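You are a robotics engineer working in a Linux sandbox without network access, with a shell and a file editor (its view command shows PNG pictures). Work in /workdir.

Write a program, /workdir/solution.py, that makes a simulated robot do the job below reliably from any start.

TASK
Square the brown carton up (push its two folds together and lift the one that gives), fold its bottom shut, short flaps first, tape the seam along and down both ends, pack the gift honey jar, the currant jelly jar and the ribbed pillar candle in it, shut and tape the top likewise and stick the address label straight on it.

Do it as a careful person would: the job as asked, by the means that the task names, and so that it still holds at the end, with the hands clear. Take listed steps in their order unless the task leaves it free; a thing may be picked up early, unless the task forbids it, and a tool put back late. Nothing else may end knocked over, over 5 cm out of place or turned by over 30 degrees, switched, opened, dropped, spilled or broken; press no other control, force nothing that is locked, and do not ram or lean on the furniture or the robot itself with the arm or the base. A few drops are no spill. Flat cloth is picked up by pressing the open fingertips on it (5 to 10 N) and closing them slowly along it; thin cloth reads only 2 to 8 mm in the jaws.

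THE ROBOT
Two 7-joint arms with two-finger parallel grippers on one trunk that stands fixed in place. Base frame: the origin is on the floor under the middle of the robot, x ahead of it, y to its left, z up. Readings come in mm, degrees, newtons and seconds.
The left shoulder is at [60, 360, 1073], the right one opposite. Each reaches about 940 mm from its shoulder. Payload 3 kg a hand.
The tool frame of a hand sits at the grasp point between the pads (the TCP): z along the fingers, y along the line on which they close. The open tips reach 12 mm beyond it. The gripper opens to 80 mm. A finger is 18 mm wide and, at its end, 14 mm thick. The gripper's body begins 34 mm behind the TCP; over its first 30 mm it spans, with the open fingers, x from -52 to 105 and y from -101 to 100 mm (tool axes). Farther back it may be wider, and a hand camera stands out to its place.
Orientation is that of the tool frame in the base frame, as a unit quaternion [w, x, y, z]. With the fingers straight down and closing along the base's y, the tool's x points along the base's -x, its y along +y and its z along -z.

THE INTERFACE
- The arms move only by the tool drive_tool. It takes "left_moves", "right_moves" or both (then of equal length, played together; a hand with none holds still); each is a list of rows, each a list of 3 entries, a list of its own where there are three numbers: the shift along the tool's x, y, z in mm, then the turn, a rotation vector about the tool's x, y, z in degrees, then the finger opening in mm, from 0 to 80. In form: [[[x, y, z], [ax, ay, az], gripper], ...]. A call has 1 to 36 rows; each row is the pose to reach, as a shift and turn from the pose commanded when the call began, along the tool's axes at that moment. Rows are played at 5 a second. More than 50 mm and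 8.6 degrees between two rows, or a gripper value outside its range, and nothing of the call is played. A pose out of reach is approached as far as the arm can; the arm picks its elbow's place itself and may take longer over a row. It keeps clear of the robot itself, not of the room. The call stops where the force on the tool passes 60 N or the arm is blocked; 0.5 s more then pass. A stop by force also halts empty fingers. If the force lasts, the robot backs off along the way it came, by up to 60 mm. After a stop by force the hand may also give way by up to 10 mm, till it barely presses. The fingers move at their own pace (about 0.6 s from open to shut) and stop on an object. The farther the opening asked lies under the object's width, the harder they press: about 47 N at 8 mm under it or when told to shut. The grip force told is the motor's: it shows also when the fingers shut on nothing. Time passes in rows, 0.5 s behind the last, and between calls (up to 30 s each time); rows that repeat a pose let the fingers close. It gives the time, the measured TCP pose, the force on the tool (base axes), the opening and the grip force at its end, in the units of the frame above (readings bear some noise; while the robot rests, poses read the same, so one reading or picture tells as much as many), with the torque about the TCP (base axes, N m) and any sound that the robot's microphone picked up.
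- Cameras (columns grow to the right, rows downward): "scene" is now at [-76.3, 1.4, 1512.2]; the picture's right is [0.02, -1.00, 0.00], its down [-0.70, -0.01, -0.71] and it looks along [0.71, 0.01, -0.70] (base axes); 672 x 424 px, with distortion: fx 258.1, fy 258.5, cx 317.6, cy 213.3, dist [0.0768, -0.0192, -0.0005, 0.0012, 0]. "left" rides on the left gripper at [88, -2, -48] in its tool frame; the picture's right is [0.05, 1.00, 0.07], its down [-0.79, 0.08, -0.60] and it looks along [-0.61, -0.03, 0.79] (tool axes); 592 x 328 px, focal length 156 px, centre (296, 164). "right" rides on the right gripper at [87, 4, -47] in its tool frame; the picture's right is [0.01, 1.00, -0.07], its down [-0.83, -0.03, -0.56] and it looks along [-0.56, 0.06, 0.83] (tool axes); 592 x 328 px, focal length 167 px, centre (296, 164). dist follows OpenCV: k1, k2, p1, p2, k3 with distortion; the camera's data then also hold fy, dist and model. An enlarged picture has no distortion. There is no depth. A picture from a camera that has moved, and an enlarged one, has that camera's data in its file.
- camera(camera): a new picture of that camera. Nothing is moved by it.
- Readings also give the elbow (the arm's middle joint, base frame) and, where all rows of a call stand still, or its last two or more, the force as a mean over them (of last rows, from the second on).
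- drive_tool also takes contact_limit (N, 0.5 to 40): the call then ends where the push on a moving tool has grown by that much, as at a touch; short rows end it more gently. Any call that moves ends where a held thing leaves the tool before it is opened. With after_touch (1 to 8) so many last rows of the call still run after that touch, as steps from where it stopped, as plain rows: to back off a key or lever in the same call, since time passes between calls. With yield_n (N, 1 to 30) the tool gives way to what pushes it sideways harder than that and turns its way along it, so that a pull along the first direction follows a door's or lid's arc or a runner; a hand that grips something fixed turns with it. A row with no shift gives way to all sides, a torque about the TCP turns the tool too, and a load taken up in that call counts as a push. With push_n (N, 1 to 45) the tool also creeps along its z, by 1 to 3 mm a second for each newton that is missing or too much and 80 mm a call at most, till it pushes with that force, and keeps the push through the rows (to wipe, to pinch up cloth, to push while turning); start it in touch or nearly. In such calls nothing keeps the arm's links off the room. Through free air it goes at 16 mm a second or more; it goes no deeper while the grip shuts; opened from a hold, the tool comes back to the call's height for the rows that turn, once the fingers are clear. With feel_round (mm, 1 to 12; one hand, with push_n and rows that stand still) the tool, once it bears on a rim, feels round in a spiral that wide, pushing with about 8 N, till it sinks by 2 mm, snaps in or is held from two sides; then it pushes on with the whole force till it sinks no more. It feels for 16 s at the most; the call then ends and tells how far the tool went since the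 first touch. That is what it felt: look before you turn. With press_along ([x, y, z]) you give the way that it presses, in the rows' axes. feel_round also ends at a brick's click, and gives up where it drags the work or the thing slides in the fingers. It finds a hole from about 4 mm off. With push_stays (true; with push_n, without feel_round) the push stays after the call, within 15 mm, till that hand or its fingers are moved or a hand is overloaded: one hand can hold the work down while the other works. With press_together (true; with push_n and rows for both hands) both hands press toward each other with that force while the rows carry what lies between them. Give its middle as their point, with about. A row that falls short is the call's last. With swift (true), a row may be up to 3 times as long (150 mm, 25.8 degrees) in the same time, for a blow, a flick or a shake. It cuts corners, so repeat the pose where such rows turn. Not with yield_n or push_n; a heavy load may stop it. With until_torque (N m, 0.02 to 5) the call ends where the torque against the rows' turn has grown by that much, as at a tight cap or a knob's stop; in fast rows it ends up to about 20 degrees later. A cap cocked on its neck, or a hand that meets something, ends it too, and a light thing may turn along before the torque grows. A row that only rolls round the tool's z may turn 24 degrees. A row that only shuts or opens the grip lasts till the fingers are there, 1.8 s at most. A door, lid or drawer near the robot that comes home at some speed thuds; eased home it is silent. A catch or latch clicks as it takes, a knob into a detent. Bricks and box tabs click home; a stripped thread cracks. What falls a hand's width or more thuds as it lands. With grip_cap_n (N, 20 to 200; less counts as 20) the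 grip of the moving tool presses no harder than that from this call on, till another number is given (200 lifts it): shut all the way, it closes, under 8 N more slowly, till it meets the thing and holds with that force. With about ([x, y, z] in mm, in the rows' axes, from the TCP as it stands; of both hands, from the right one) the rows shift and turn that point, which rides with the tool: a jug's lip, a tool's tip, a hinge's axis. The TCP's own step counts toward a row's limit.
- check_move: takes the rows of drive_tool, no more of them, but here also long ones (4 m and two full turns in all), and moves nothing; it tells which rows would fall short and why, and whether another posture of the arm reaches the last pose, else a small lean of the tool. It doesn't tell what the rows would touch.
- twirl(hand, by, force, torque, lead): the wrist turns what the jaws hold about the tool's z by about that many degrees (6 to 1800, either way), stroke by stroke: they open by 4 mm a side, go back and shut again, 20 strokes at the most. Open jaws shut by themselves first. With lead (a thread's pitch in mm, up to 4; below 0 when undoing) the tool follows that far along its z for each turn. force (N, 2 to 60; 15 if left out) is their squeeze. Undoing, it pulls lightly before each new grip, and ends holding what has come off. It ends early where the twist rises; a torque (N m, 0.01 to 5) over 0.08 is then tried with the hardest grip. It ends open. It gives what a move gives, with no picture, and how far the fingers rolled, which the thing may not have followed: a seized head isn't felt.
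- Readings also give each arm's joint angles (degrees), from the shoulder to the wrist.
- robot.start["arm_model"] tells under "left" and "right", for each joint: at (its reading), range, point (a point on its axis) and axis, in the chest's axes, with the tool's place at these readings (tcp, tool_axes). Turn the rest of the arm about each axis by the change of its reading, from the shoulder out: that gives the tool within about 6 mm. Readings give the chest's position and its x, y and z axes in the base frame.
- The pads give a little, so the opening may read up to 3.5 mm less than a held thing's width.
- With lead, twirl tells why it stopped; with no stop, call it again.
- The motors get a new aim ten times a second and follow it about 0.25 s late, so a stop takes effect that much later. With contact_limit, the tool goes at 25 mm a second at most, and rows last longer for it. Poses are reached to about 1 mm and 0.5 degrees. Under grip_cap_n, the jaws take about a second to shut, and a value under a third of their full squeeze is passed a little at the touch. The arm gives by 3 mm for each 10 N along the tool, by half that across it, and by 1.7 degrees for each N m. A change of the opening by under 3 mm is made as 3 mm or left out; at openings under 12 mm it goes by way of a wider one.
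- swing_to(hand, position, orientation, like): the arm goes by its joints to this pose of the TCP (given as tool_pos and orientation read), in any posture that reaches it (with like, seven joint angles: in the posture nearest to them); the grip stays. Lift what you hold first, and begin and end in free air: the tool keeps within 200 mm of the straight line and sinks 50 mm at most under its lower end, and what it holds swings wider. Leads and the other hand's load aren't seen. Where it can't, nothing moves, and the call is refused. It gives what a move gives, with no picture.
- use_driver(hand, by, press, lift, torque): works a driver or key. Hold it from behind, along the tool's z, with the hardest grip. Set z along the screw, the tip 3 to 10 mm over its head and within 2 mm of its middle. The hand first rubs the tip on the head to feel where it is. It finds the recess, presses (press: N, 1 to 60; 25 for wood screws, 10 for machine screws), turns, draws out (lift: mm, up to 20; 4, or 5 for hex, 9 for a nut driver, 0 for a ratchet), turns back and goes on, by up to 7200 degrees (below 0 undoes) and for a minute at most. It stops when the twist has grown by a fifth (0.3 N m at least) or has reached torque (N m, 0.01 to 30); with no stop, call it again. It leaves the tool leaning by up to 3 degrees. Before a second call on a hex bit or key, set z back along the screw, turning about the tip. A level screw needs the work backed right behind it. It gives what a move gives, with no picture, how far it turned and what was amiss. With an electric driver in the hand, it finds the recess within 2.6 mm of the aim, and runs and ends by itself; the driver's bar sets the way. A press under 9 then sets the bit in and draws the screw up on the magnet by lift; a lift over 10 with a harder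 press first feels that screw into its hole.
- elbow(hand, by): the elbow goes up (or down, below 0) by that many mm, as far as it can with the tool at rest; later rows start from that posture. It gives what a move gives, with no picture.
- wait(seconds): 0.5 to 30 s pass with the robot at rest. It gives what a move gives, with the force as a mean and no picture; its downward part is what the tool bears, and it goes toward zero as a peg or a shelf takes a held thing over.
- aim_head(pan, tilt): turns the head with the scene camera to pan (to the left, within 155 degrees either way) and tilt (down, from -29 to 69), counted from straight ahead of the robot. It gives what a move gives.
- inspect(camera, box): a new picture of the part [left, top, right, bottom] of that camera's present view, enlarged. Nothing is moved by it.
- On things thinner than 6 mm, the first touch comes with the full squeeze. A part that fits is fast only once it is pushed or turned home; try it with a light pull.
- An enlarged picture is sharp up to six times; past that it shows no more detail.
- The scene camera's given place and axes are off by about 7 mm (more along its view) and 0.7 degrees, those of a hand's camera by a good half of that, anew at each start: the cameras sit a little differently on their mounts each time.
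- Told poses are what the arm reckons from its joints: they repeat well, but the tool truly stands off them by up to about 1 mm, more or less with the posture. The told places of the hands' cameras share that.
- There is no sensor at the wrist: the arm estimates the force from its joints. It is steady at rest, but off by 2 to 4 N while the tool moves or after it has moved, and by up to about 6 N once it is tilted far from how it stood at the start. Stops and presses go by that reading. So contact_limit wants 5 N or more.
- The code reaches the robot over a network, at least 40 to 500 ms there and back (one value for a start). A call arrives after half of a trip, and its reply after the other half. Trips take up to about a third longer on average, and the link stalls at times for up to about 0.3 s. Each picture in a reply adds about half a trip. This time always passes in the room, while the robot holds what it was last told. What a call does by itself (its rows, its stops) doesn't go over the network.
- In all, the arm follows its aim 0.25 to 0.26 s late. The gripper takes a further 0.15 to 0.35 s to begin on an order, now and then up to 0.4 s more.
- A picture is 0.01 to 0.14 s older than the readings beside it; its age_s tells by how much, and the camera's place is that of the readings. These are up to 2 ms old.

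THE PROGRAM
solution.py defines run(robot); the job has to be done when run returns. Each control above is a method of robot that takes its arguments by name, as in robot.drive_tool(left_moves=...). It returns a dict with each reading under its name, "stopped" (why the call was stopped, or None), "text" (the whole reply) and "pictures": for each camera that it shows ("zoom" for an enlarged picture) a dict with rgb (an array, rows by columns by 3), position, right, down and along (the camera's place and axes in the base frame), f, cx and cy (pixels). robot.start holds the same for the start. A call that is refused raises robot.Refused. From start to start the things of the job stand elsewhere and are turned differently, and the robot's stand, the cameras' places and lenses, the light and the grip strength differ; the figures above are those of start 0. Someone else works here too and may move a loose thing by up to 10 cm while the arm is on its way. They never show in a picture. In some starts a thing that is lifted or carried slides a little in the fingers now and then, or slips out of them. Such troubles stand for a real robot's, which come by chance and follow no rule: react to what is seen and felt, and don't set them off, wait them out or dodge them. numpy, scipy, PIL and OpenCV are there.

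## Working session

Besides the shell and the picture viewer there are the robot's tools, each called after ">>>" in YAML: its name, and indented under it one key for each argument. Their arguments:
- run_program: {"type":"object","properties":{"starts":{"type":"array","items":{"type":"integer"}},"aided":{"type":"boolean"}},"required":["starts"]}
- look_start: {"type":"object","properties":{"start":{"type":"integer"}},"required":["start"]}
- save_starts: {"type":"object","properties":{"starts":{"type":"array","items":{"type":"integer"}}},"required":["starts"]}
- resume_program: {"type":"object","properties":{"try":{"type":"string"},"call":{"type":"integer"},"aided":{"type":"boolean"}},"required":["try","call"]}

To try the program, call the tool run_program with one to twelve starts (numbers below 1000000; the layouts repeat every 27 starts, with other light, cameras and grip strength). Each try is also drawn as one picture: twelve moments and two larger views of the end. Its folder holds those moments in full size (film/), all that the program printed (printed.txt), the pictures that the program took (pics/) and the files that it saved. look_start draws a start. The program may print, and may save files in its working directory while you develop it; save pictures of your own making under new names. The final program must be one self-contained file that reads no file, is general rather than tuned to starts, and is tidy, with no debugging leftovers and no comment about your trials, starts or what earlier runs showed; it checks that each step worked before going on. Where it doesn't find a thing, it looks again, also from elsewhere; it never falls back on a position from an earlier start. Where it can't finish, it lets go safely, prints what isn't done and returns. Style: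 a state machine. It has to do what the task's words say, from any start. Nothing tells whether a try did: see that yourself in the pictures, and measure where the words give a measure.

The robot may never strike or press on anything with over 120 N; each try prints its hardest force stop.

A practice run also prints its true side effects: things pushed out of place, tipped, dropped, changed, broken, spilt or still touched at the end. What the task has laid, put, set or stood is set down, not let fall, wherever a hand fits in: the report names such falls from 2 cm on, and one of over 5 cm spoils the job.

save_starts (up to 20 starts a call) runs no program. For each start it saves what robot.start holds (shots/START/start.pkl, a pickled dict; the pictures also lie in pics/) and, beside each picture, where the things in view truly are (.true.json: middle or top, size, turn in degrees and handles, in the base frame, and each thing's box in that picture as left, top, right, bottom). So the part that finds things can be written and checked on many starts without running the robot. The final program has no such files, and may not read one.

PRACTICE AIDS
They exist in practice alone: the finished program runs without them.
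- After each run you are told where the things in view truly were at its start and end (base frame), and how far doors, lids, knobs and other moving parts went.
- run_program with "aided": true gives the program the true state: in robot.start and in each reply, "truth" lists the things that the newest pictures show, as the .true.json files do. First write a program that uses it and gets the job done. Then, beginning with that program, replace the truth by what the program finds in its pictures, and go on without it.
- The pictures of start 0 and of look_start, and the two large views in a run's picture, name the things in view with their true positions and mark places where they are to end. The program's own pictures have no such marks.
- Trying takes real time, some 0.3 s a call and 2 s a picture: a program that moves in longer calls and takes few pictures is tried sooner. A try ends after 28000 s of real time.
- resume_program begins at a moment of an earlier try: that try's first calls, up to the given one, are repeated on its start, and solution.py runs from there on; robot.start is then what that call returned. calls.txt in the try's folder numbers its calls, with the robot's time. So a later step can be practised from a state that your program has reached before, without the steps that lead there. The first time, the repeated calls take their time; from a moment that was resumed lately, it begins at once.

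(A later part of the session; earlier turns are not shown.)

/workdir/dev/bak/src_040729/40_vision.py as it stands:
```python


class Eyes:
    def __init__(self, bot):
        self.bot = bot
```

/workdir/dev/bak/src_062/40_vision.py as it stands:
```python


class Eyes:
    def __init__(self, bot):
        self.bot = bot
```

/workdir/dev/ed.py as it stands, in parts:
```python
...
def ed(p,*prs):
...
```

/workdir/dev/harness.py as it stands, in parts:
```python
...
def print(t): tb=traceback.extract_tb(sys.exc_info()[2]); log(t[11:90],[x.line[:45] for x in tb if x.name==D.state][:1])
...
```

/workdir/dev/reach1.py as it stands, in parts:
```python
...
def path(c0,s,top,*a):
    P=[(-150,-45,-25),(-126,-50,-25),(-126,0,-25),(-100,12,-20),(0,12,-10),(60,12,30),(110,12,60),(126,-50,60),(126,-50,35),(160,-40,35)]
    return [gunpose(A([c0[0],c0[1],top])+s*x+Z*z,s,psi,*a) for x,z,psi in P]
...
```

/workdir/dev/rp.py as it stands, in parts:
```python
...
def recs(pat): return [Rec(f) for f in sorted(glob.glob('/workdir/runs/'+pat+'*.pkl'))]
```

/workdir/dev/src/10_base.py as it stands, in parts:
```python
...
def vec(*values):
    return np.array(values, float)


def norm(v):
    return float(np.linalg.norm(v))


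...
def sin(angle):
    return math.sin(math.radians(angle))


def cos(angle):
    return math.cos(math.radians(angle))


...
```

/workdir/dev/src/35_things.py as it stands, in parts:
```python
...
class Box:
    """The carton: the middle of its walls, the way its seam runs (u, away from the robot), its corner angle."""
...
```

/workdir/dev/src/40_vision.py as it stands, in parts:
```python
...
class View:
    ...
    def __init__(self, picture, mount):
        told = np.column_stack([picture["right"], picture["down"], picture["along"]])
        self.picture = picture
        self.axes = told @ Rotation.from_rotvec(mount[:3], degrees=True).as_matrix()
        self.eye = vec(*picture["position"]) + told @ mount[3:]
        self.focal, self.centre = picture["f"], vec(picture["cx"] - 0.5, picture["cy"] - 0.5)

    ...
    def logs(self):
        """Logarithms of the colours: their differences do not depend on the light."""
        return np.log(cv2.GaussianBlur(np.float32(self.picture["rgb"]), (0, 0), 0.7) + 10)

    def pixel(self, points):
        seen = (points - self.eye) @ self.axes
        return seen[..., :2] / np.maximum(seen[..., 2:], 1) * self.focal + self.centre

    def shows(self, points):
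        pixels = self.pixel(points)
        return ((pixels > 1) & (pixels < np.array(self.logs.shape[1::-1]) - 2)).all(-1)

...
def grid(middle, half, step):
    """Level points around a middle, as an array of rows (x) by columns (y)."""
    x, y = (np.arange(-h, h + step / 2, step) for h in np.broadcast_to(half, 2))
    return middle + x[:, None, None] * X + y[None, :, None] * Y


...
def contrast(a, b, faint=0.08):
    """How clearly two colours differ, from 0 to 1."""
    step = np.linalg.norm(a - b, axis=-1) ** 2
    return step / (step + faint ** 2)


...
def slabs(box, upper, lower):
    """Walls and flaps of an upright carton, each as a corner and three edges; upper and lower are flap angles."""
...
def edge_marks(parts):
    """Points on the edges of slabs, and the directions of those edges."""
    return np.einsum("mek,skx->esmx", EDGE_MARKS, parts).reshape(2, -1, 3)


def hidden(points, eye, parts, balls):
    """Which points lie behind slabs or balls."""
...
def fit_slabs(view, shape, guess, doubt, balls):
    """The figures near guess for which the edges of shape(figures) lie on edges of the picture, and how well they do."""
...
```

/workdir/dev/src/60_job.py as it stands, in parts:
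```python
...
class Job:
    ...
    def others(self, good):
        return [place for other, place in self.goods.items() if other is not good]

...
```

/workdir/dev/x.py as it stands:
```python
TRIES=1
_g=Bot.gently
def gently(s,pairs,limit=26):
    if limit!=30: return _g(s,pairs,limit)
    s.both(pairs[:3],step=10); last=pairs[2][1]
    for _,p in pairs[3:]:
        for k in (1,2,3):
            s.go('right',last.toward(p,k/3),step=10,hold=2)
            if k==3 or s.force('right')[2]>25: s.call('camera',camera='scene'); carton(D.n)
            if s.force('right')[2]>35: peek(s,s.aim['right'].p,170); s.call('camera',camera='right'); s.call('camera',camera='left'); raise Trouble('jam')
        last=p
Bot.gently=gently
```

```bash
cd /workdir/dev && cut -c1-150 ../runs/074_start17/log.txt | sed -n 4,200p | tr '\n' '|' | sed 's/  */ /g'; echo; echo; cut -c1-150 ../runs/074_start13/log.txt | sed -n 4,200p | tr '\n' '|' | sed 's/  */ /g'; echo; ls ../runs/074_start8/ | grep -v film | tr '\n' ' '; cat pv.py off.py st.py
```

```text
 cal right 1 1 0.1,-0.0,-0.0,0.1,-3.2,4.2|=feel_table@13|=survey@20|=clear_way@24|=survey@41| good pil [629.0, 197.0, 768.0]0 FAIL|=clear_way@45| [54] carry:17 l 710,124,902 F-0,0,0 g2 STOP row 4 (left hand): the held thing left the tool; the commanded pose is now|clear_way: stopped in row 4 (left hand): the held thing left the tool; the comm ['self.move_aside(min(self.in_way, key=lambda g']|=survey@60| good pil [629.0, 197.0, 768.0]0 FAIL|=clear_way@64|=survey@82| good pil [629.0, 197.0, 768.0]0 FAIL|=nudge@86|=survey@94| good pil [629.0, 197.0, 768.0]0 FAIL|=square@98| lyin 710,-173,-63,88 e 0,-0,-0,0,-7 fit 0.53|=stand_up@116| upri 696,-147,-26,88 [nan,nan,nan,nan] tilt 90 e 8,-6,-0,-6 [-1,-0,-0,0] fit 0.62|=spread@128| upri 679,-146,-18,88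 [nan,nan,nan,nan] tilt 90 e 10,-5,-0,-7 [-1,0,-1,-74] fit 0.61|=fold_short@147| upri 694,-145,-27,88 [nan,nan,nan,nan] tilt 90 e -2,-1,-0,0 [60,57,-1,-72] fit 0.55|=fold_long@169| upri 697,-147,-24,88 [90,90,90,90] tilt 90 e 1,-0,1,0 [0,0,1,3] fit 0.50|=fetch_gun@192| [202] fetch_gun:17 r 780,-525,845 F2,-2,2 g0 STOP row 5 (right hand): the held thing left the tool; the commanded pose is no|fetch_gun: stopped in row 5 (right hand): the held thing left the tool; the com ['bot.both(script["lift"], step=20)']|=fold_long@210| upri 703,-144,-27,88 [90,90,90,90] tilt 90 e 1,-0,0,-0 [0,-0,2,2] fit 0.49|=fetch_gun@234|=tape@247| [275] descend:2 r 450,-19,1035 F1,0,6 g26 heard: rip, rip| [276] find_wall:3 r 498,-42,1034 F-0,2,6 g26 heard: rip, rip, rip|tape: the gun's roller finds no end wall ['run.descend()']| [277] put_back:2 r 785,-544,871 F3,-1,-4 g22 heard: rip, snap|=fold_long@284|fold_long: the right hand finds nothing firm to press on ['bot.bear("right", 18)']|=fold_long@309|fold_long: the right hand finds nothing firm to press on ['bot.bear("right", 18)']|=fold_long@334|fold_long: the right hand finds nothing firm to press on ['bot.bear("right", 26)']|== end @349 t=753| end ('590,-156,867', -22.0, 90) ('620,-80,909', -22.0)|

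 cal right 2 2 -0.1,-0.1,-0.2,-0.5,4.7,2.2|=feel_table@13|=survey@20|=clear_way@24|=survey@30|=clear_way@34|=survey@51|=nudge@55|=survey@63|=nudge@67|=survey@75|=square@79| lyin 653,-293,-63,88 e -0,-0,-0,0,-4 fit 0.56|=stand_up@97|stand_up: the right hand fell short ['bot.both(script["raise"], hold=2)']|=find_carton@107|EXC AttributeError("'Job' object has no attribute 'find_carton'") ['step:1513'] []|[ 23. -39. -23. 117. -14. 99. 2.] [-15. -34. 0. 118. -0. 96. -15.]| end ('585,-377,740', -25.0, 0) ('567,-416,821', -25.0)|
calls.txt log.txt pics printed.txt see_0022_lying_carton_.pkl see_0023_gun_.pkl see_0023_label_.pkl see_0024_good_hon.pkl see_0024_good_jel.pkl see_0024_good_pil.pkl see_0028_good_below_jel.pkl see_0032_lying_carton_.pkl see_0033_gun_.pkl see_0033_label_.pkl see_0034_good_hon.pkl see_0034_good_jel.pkl see_0034_good_pil.pkl see_0038_good_below_jel.pkl see_0048_good_below_jel.pkl see_0053_lying_carton_.pkl see_0054_gun_.pkl see_0054_label_.pkl see_0055_good_hon.pkl see_0055_good_jel.pkl see_0055_good_pil.pkl see_0060_good_below_pil.pkl see_0070_good_below_pil.pkl see_0075_lying_carton_.pkl see_0076_gun_.pkl see_0076_label_.pkl see_0077_good_hon.pkl see_0077_good_jel.pkl see_0077_good_pil.pkl see_0080_lying_carton_.pkl see_0087_lying_carton_.pkl see_0088_gun_.pkl see_0088_label_.pkl see_0089_good_hon.pkl see_0089_good_jel.pkl see_0089_good_pil.pkl see_0094_lying_carton_.pkl see_0107_lying_carton_.pkl see_0119_upright_carton_.pkl see_0137_upright_carton_.pkl see_0158_upright_carton_.pkl see_0180_upright_carton_.pkl see_0181_gun_.pkl see_0182_gun_.pkl see_0186_gun_.pkl see_0241_upright_carton_.pkl see_0261_upright_carton_.pkl see_0285_upright_carton_.pkl see_0286_good_hon.pkl see_0286_good_jel.pkl see_0286_good_pil.pkl see_0291_good_below_hon.pkl see_0301_good_below_hon.pkl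 see_0305_good_hon.pkl see_0305_good_jel.pkl see_0305_good_pil.pkl see_0309_good_below_hon.pkl see_0319_good_below_hon.pkl see_0323_upright_carton_.pkl see_0324_good_jel.pkl see_0324_good_pil.pkl see_0328_good_below_jel.pkl see_0338_good_below_jel.pkl see_0342_upright_carton_.pkl see_0343_good_pil.pkl see_0348_good_below_pil.pkl see_0358_good_below_pil.pkl see_0362_good_pil.pkl see_0366_good_below_pil.pkl see_0376_good_below_pil.pkl see_0380_upright_carton_.pkl see_0405_upright_carton_.pkl see_0427_upright_carton_.pkl see_0428_gun_.pkl see_0429_gun_.pkl see_0433_gun_.pkl see_0489_upright_carton_.pkl see_0491_label_.pkl solution.py st_0000_prepare.pkl st_0013_feel_table.pkl st_0020_survey.pkl st_0024_clear_way.pkl st_0030_survey.pkl st_0034_clear_way.pkl st_0051_survey.pkl st_0055_clear_way.pkl st_0073_survey.pkl st_0077_nudge.pkl st_0085_survey.pkl st_0089_square.pkl st_0107_stand_up.pkl st_0119_spread.pkl st_0137_fold_short.pkl st_0158_fold_long.pkl st_0180_fetch_gun.pkl st_0193_tape.pkl st_0241_turn_over.pkl st_0261_spread.pkl st_0285_pack.pkl st_0304_pack.pkl st_0323_pack.pkl st_0342_pack.pkl st_0361_pack.pkl st_0380_fold_short.pkl st_0405_fold_long.pkl st_0427_fetch_gun.pkl st_0440_tape.pkl st_0489_make_room.pkl st_0491_take_label.pkl st_0496_stick_label.pkl st_0522_end.pkl #!/usr/bin/env python3
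"""pv.py [-c cols] [-w w] globs-of-see-pickles -> /tmp/m.png (last view of each)"""
import sys,glob,pickle,cv2,os,subprocess
a=sys.argv[1:]; o=[]
while a[0][0]=='-': o+=a[:2]; a=a[2:]
fs=[]
for g in a:
    for f in sorted(glob.glob('/workdir/runs/'+g+'*.pkl')):
        d=pickle.load(open(f,'rb')); v=(d['views'] or [x[1] for x in d['args'] if isinstance(x,tuple) and x[0]=='V'])[-1]
        n='/tmp/'+f.split('/')[-2].replace('_start','s')+'_'+os.path.basename(f)[4:13]+'.png'; cv2.imwrite(n,cv2.imdecode(v['rgb'],1)[...,::-1]); fs.append(n)
subprocess.run(['python','/workdir/dev/mont.py',*o,*fs],stdout=subprocess.DEVNULL)
"""offline: the program's own planner on a fake robot"""
import glob,pickle,sys,time,itertools,warnings
exec(''.join(open(f).read() for f in sorted(glob.glob('/workdir/dev/src/*.py'))))
np.set_printoptions(suppress=True,precision=0,linewidth=200)
class Fake:
    Refused=KeyError
    def __init__(s,n=9): s.start=pickle.load(open(f'/workdir/shots/{n}/start.pkl','rb'))
bot=Bot(Fake()); zt=740; bot.floor=zt+70
SIDES=list(itertools.product((1,-1),repeat=2))
def each(scripts,**k): return [int(bot.plan([lanes(s)],**k).margin) if bot.plan([lanes(s)],**k).margin>-1e9 else -999 for s in scripts]
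def m(s,**k): return int(max(-99,bot.plan([lanes(s)],**k).margin))
def why(s,**k):
    p=bot.plan([lanes(s)],**k); names=['aloft']+[f'{n}{i}' for n,part in s.items() for i in range(len(part))]; B={}; out=[f'{p.margin:.0f}']
    for h in p.paths:
        A=bot.arms[h]; tr,mg=A.follow(p.postures[h][None],p.paths[h],bot.floor); q=tr[0]; B[h]=A.balls(q)
        sp=np.minimum(q-A.low,A.high-q); sp[:,3]=np.minimum(sp[:,3],q[:,3]-28); i,j=np.unravel_index(sp.argmin(),sp.shape)
        tk=clearance(B[h][:,LIMB],TRUNK_BALLS)/2
        out.append(f'{h} {mg[0]:.0f} (j{j+1} {sp.min():.0f} @{names[i]}; trunk {tk.min():.0f} @{names[tk.argmin()]})')
    if len(B)==2:
        L,R=B['left'],B['right']; d=np.linalg.norm(L[:,:,None,:3]-R[:,None,:,:3],axis=-1)-L[:,:,None,3]-R[:,None,:,3]; hh=d[:,11:,11:].min(); d[:,11:,11:]=999
        i,a,b=np.unravel_index(d.argmin(),d.shape); out.append(f'apart {d.min():.0f} @{names[i]} {BN[a]}/{BN[b]} hh {hh:.0f}')
    return ' | '.join(out)
BN='elb elb f310 f235 f180 plate plate wside wrist top l7 flange knob end- body body end+ cam bracket fingers'.split()
import glob,io,pickle,sys,types,os
import off as m
class Up(pickle.Unpickler):
    def persistent_load(s,k): return None if k=='robot' else getattr(m,k)
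def states(pat): return [(f.split('runs/')[1][:-4].replace('_start','/'),Up(open(f,'rb')).load()[0]) for f in sorted(glob.glob('/workdir/runs/'+pat+'.pkl'))]
```

```bash
cd /workdir/dev && python pv.py '074_start8/see_0180_up' '074_start8/see_0241_up' '074_start8/see_0489_up'; python mont.py /tmp/074s8_0180*.png /tmp/074s8_0241*.png /tmp/074s8_0489*.png $(ls ../runs/074_start8/pics/*zoom.png | tail -1)
```

```text
/workdir/runs/083_start0 (1344, 844) ['074s8_0180_upri.png', '074s8_0241_upri.png', '074s8_0489_upri.png', '583_zoom.png']
```

View /tmp/m.png

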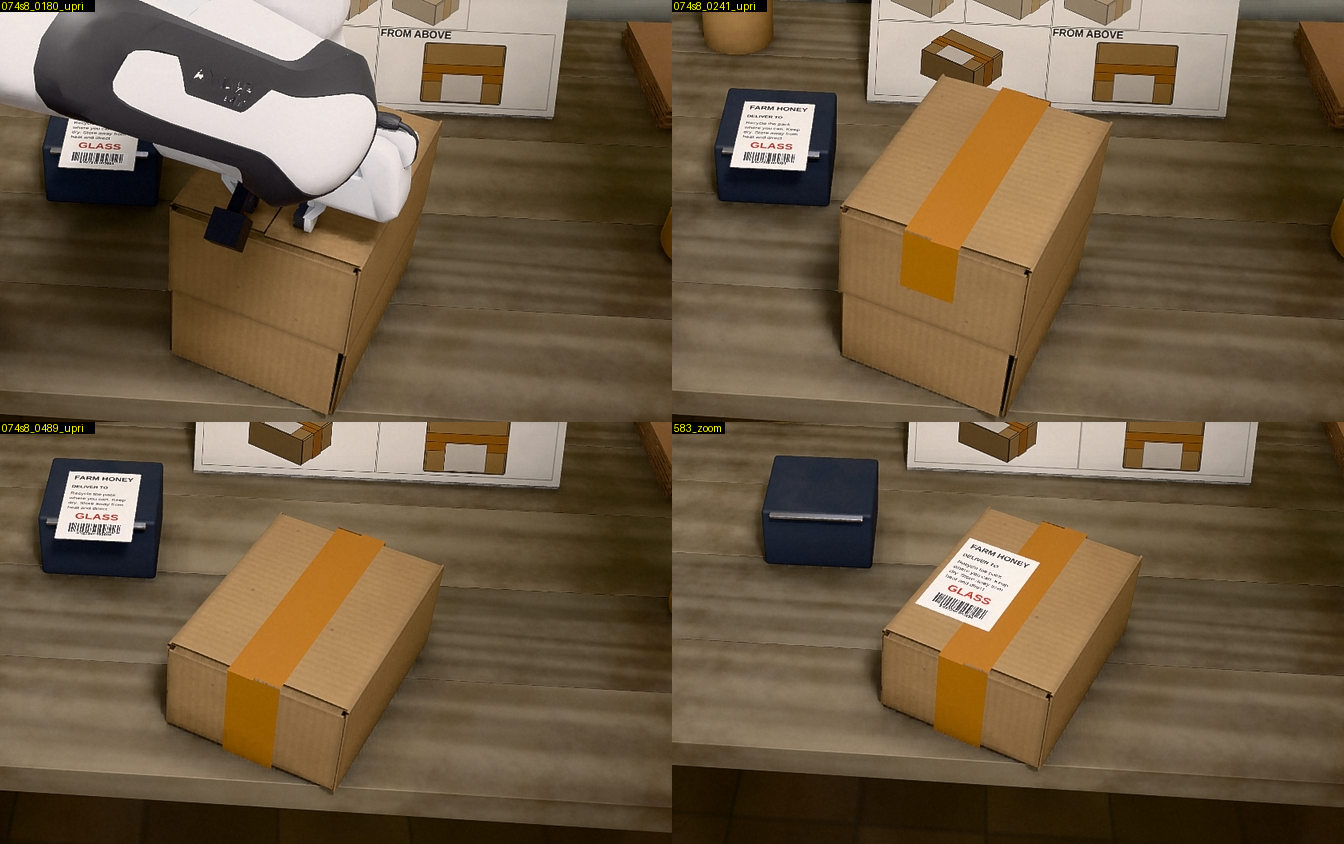

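```bash
cd /workdir/dev && rm x.py; cat rp.py ed.py; ls ../runs/*/see_*upright* | wc -l; ls ../runs/*/see_*lying* | wc -l; nproc; cp -r src bak/src_083
```

```text
"""replay of recorded finder calls"""
from sv import *
def mkview(P):
    v=View(dict(P,rgb=cv2.imdecode(P['rgb'],1)),np.zeros(6)); v.axes=P['axes']; v.eye=P['eye']; return v
def unplain(x):
    if isinstance(x,tuple) and len(x) and isinstance(x[0],str): return mkview(x[1]) if x[0]=='V' else Box(*x[1:]) if x[0]=='B' else next(g for g in GOODS if g.name==x[1])
    return x
class Rec:
    def __init__(s,f):
        s.f=f; d=pickle.load(open(f,'rb')); s.name=d['name']; s.args=[unplain(x) for x in d['args']]; s.views=[mkview(v) for v in d['views']]; s.T=d['truth']; s.balls=d['balls']
        s.e=e=Eyes.__new__(Eyes); e.table=d['table']; e.arm_balls=lambda:s.balls; s.view=next((x for x in s.args if isinstance(x,View)),None) or s.views[0]; s.tag=f.split('runs/')[1].replace('_start','/').replace('see_','')[:-4]
    def __call__(s,*a):
        it=iter(s.views+s.views[-1:]*50); s.e.look=lambda *a,**k:next(it)
        try: return getattr(s.e,s.name)(*(a or s.args))
        except Trouble: return None
def recs(pat): return [Rec(f) for f in sorted(glob.glob('/workdir/runs/'+pat+'*.pkl'))]
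import glob
def ed(p,*prs):
    p=glob.glob(f'/workdir/dev/src/{p}*')[0] if p[0].isdigit() else p; s=open(p).read()
    for a,b in zip(prs[::2],prs[1::2]):
        if isinstance(a,tuple): i=s.index(a[0]); j=s.index(a[1],i) if a[1] else len(s); s=s[:i]+b+s[j:]
        else:
            assert a in s,a
            s=s.replace(a,b)
    open(p,'w').write(s)
58
118
2
```

```bash
cd /workdir/dev && cat >> src/40_vision.py <<'EOF'


def edge_nearness(view):
    """For each of twelve directions of a line, how near each pixel lies to an edge that runs that way."""
    down, right = np.gradient(cv2.GaussianBlur(view.logs, (0, 0), 0.8), axis=(0, 1))
    maps = []
    for angle in range(0, 180, 15):
        across, along = (np.linalg.norm(right * cos(way) + down * sin(way), axis=2) for way in (angle + 90, angle))
        edge = contrast(np.maximum(across - 3 * along, 0)[..., None], 0, 0.03)
        maps.append(cv2.GaussianBlur(ndimage.maximum_filter(cv2.blur(edge, (3, 3)), 5), (0, 0), 1.5))
    return np.array(maps)


def search_slabs(view, shape, guess, choices, balls):
    """Rough figures for fit_slabs, found far and wide. The first two are a place; choices has values for the others."""
    def tried(figures, i, value, half):
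        figures = np.r_[figures[:i], value, figures[i + 1:]]
        points, along = edge_marks(shape(figures))
        shown = ~hidden(points, view.eye, shape(figures), balls)
        x, y = (view.pixel(points + 0.01 * along) - view.pixel(points))[shown].T
        ways = np.rint(np.degrees(np.arctan2(y, x)) / 15).astype(int) % 12
        shifts = grid(np.zeros(3), half, 7).reshape(-1, 3)
        pixels = np.clip(view.pixel(points[shown] + shifts[:, None]), 0, np.array(nearness.shape[:0:-1]) - 1).astype(int)
        score = (nearness[ways, pixels[..., 1], pixels[..., 0]] - 0.25).sum(1)
        figures[:2] += shifts[score.argmax(), :2]
        return score.max(), tuple(figures)

    def improved(figures):
        for i, values in 2 * list(enumerate(choices, 2))[::-1]:
            score, figures = max(tried(figures, i, value, 14) for value in values)
        return score, figures

    nearness = edge_nearness(view)
    starts = sorted(tried(guess, 2, value, 126) for value in choices[0])
    return max(improved(figures) for _, figures in starts[-3:])[1]
EOF
cat > /tmp/t.py <<'EOF'
import sys; sys.path.insert(0,'/workdir/dev')
from rp import *
rng=np.random.default_rng(1); bad=0; R=recs('*/see_*upright'); t0=time.time(); fits=[]; wrong=[]
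for r in R:
    g,fl,db=r.args; res=r()
    if res is None: print('none',r.tag); continue
    box=lambda f:Box(vec(*f[:2],g.c[2]),*f[2:4]); lower=[0 if g.c[2]>r.e.table+100 else 90]*4; shape=lambda f:slabs(box(f),f[4:],lower)
    b,f=res; true=vec(*b.c[:2],b.yaw,b.corner,*f)
    guess=vec(*(b.c[:2]+rng.uniform(-90,90,2)),b.yaw+rng.uniform(-20,20),86,*([0]*4 if rng.random()<.5 else [57,57,0,-66]))
    wrong.append(fit_slabs(r.view,shape,guess,(9,9,2.5,2,8,8,8,8),r.balls)[1])
    s=search_slabs(r.view,shape,guess,[guess[2]+np.arange(-32,33,4),range(80,101,4)]+[range(-78,91,12)]*4,r.balls)
    s2,fit=fit_slabs(r.view,shape,s,(9,9,2.5,2,8,8,8,8),r.balls); e=s2-true; fits.append(fit)
    if abs(e[:4]).max()>5 or abs(e[4:]).max()>12: bad+=1; print(r.tag[:12],true[4:],e,round(fit,2))
print(bad,len(R),(time.time()-t0)/len(R),np.sort(fits)[:6]*100,np.sort(wrong)[-12:]*100)
EOF
python /tmp/t.py
```

```text
069/7/0157_u [ 58.7  56.8  -0.9 -69.6] [  1.4  -0.5   0.    0.4 -36.5   0.7   0.1  -2.9] 0.5
070/0/0104_u [ -0.3   0.1  -0.1 -71.8] [ -0.5  -0.   -0.   -0.2   0.1  -0.5  -0.2 159.1] 0.47
070/0/0167_u [90.1 90.  92.  93.1] [  0.1  -0.1   0.1  -0.    9.8 -38.3 -61.8   1.9] 0.45
070/0/0224_u [89.9 90.  93.1 93.9] [  1.6  -0.5  -0.1   0.8  12.7 -36.1   0.5   1.4] 0.42
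070/13/0137_ [ -3.8   3.8  -0.5 -76.5] [-3.8  1.6  0.2  0.4 25.2 -2.6  0.1  2.5] 0.46
070/13/0200_ [90.  89.8 93.3 94. ] [ -0.3   0.5  -0.3   0.2   5.3  -1.2 -71.   -0.1] 0.51
070/13/0261_ [90.1 90.  92.2 93.1] [ -0.1  -0.   -0.    0.1  -1.7 -37.7 -64.8   0.8] 0.39
070/3/0980_u [90.2 90.  90.1 93.8] [ -0.1  -0.1  -0.1   0.3   5.7 -60.5 -66.1   3.1] 0.47
070/8/0135_u [ -0.8   0.6  -0.2 -69.4] [ -0.    0.3   0.2   0.1  -0.  -59.9   0.1  -0.5] 0.57
070/8/0179_u [90.  89.7 91.6 92.6] [  0.1  -0.   -0.    0.1  12.4 -37.1   0.9   0.9] 0.5
070/8/0211_u [90.1 90.  90.9 92.6] [  0.2  -1.1  -0.5   0.2  15.1 -38.3   0.1   1.9] 0.48
070/8/0244_u [90.1 90.  91.8 94.2] [  0.3   0.1   0.   -0.3   7.9 -38.7 -60.4  -0.2] 0.47
074/0/0123_u [ -1.3   0.8   0.2 -72.1] [-2.3  0.6  0.  -1.2 81.4 -0.9 -0.2  1. ] 0.48
074/17/0192_ [90.1 90.1 91.7 93.2] [ -0.1  -0.   -0.1  -0.3   8.8 -33.7 -10.2   0.6] 0.5
074/17/0234_ [90.2 89.8 92.  92. ] [   0.2    0.1    0.     0.1    7.  -100.3    2.     2.9] 0.47
074/3/0116_u [ -1.1   1.1  -0.8 -70.7] [  0.1   0.1   0.   -0.3   0.   -0.1   0.1 161.6] 0.62
074/3/0162_u [89.8 90.2 91.5 93.9] [ -0.9  -1.9  -1.1   0.9  11.8 -88.6 -67.3   2. ] 0.46
none 074/3/0221_upright_carton_
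074/6/0183_u [90.1 90.1 90.7 92.8] [  3.7  -1.3  -0.1   0.7  -9.7 -35.1 -62.7   3.7] 0.51
074/8/0180_u [90.1 89.9 91.4 92.9] [  4.9  -1.1   0.    1.2 -14.1 -83.8 -61.    6.5] 0.45
074/8/0241_u [90.1 90.2 93.9 96.1] [  0.    0.    0.    0.3   7.6 -36.7   0.6   0.6] 0.42
074/8/0261_u [11.8  1.9 -0.1 -1.2] [-2.8  0.9  0.1 -0.1 59.  -2.   0.2  0. ] 0.53
074/8/0285_u [-18.    1.6 -51.6 -70.8] [ -0.7   0.5   0.1  -0.2 129.1  -0.7  -0.1  -0.5] 0.51
074/8/0427_u [89.9 89.8 91.  89.7] [ 2.2 -0.7 -0.2  1.5 22.8  2.   0.7  5.9] 0.54
074/8/0489_u [89.8 90.2 88.4 90.3] [  0.4   0.1  -0.1   0.1 -13.1 -41.2 -26.1   4. ] 0.39
none 076/3/0222_upright_carton_
24 58 3.802369812439228 [38.9 39.4 41.7 42.3 45.  45.2] [39.2 41.6 42.6 42.9 43.8 44.7 47.1 49.4 54.1 55.3 55.6 59.5]
```

```bash
cd /workdir/dev && python - <<'EOF'
from ed import ed
ed('40',('def search_slabs',None),'''def search_slabs(view, shape, guess, balls):
    """Rough figures for fit_slabs, with the first three (place and yaw) sought far from guess."""
    def tried(turned):
        figures = np.r_[guess[:2], guess[2] + turned, guess[3:]]
        points, along = edge_marks(shape(figures))
        shown = ~hidden(points, view.eye, shape(figures), balls)
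        x, y = (view.pixel(points + 0.01 * along) - view.pixel(points))[shown].T
        ways = np.rint(np.degrees(np.arctan2(y, x)) / 15).astype(int) % 12
        pixels = np.clip(view.pixel(points[shown] + shifts[:, None]), 0, view.size - 1).astype(int)
        score = nearness[ways, pixels[..., 1], pixels[..., 0]].sum(1) / max(60, shown.sum())
        return score.max(), (*(figures[:2] + shifts[score.argmax(), :2]), *figures[2:])

    nearness, shifts = edge_nearness(view), grid(np.zeros(3), 126, 7).reshape(-1, 3)
    return max(map(tried, range(-40, 41, 4)))[1]
''','''        return ((pixels > 1) & (pixels < np.array(self.logs.shape[1::-1]) - 2)).all(-1)''','''        return ((pixels > 1) & (pixels < self.size - 2)).all(-1)''',
'''        self.picture = picture
''','''        self.picture, self.size = picture, vec(*picture["rgb"].shape[1::-1])
''')
EOF
cat > /tmp/t.py <<'EOF'
import sys; sys.path.insert(0,'/workdir/dev')
from rp import *
rng=np.random.default_rng(1); bad=0; R=recs('*/see_*upright'); t0=time.time(); gaps=[]
for r in R:
    g,fl,db=r.args; res=r()
    if res is None: continue
    high=g.c[2]>r.e.table+100; L=0 if high else -54; N=0 if high else -18
    ST=[(0,0,0,0),(N,0,L,-68),(N,57,L,-68),(57,57,L,-68),(57,57,30,-68),(57,57,30,25),(90,90,90,90)]
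    box=lambda f:Box(vec(*f[:2],g.c[2]),*f[2:4]); lower=[0 if high else 90]*4; shape=lambda f:slabs(box(f),f[4:],lower)
    b,f=res; true=vec(*b.c[:2],b.yaw,b.corner,*f); k=np.argmin([abs(f-s).sum() for s in ST])
    p=(*(b.c[:2]+rng.uniform(-90,90,2)),b.yaw+rng.uniform(-20,20),b.corner+rng.uniform(-5,5))
    out=[fit_slabs(r.view,shape,search_slabs(r.view,shape,(*p,*s),r.balls),(9,9,2.5,3,*((.5,.5,4,4) if s[0]==90 else (5,5,8,8))),r.balls) for s in ST]
    F=np.array([o[1] for o in out]); j=F.argmax(); e=out[j][0]-true; gaps.append(F[k]-np.delete(F,k).max())
    if j!=k or abs(e[:4]).max()>6: bad+=1; print(r.tag[:12],k,j,F*100,e[:4])
print(bad,len(R),(time.time()-t0)/len(R),np.sort(gaps)[::4]*100)
EOF
python /tmp/t.py; grep -n "lenses\|sizes" src/*.py
```

```text
070/0/0167_u 6 5 [46.3 35.7 38.6 38.8 37.1 46.7 46.3] [-0.9 -0.1  0.1 -0.5]
070/3/0958_u 3 4 [40.2 47.7 53.  58.9 59.7 42.2 43.2] [ 0.1  0.1  0.  -0.1]
070/3/0980_u 6 5 [46.8 42.5 44.1 43.8 45.2 47.5 46.2] [-0.   0.  -0.1  0.1]
070/8/0244_u 6 5 [44.3 39.4 44.3 40.9 41.5 50.1 48.6] [ 0.1  0.  -0.1 -0.1]
074/6/0183_u 6 5 [49.2 43.5 46.3 45.3 48.3 51.3 50.9] [ 3.6 -1.2 -0.1  0.6]
074/8/0405_u 3 4 [44.1 44.5 44.  56.1 57.3 48.9 46.2] [-0.1  0.1 -0.   0.2]
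6 58 7.847305717139409 [-1.5 -0.5  0.8  1.5  2.7  3.3  3.7  4.2  4.4  4.9  5.3  6.1  6.3  7.2]
src/40_vision.py:80:    sizes = np.bincount(labels.ravel())
src/40_vision.py:81:    return [points[labels == i] for i in sorted(range(1, count + 1), key=lambda i: -sizes[i]) if sizes[i] >= least]
src/45_eyes.py:16:        self.lenses = {camera: {**bot.now["pictures"][camera], "rgb": None} for camera in self.mounts}
src/45_eyes.py:17:        self.sizes = {camera: vec(*bot.now["pictures"][camera]["rgb"].shape[1::-1]) for camera in self.mounts}
src/45_eyes.py:27:        size = self.sizes[camera]
src/45_eyes.py:28:        pixels = np.clip(View(self.lenses[camera], self.mounts[camera]).pixel(corners), 0, size)
```

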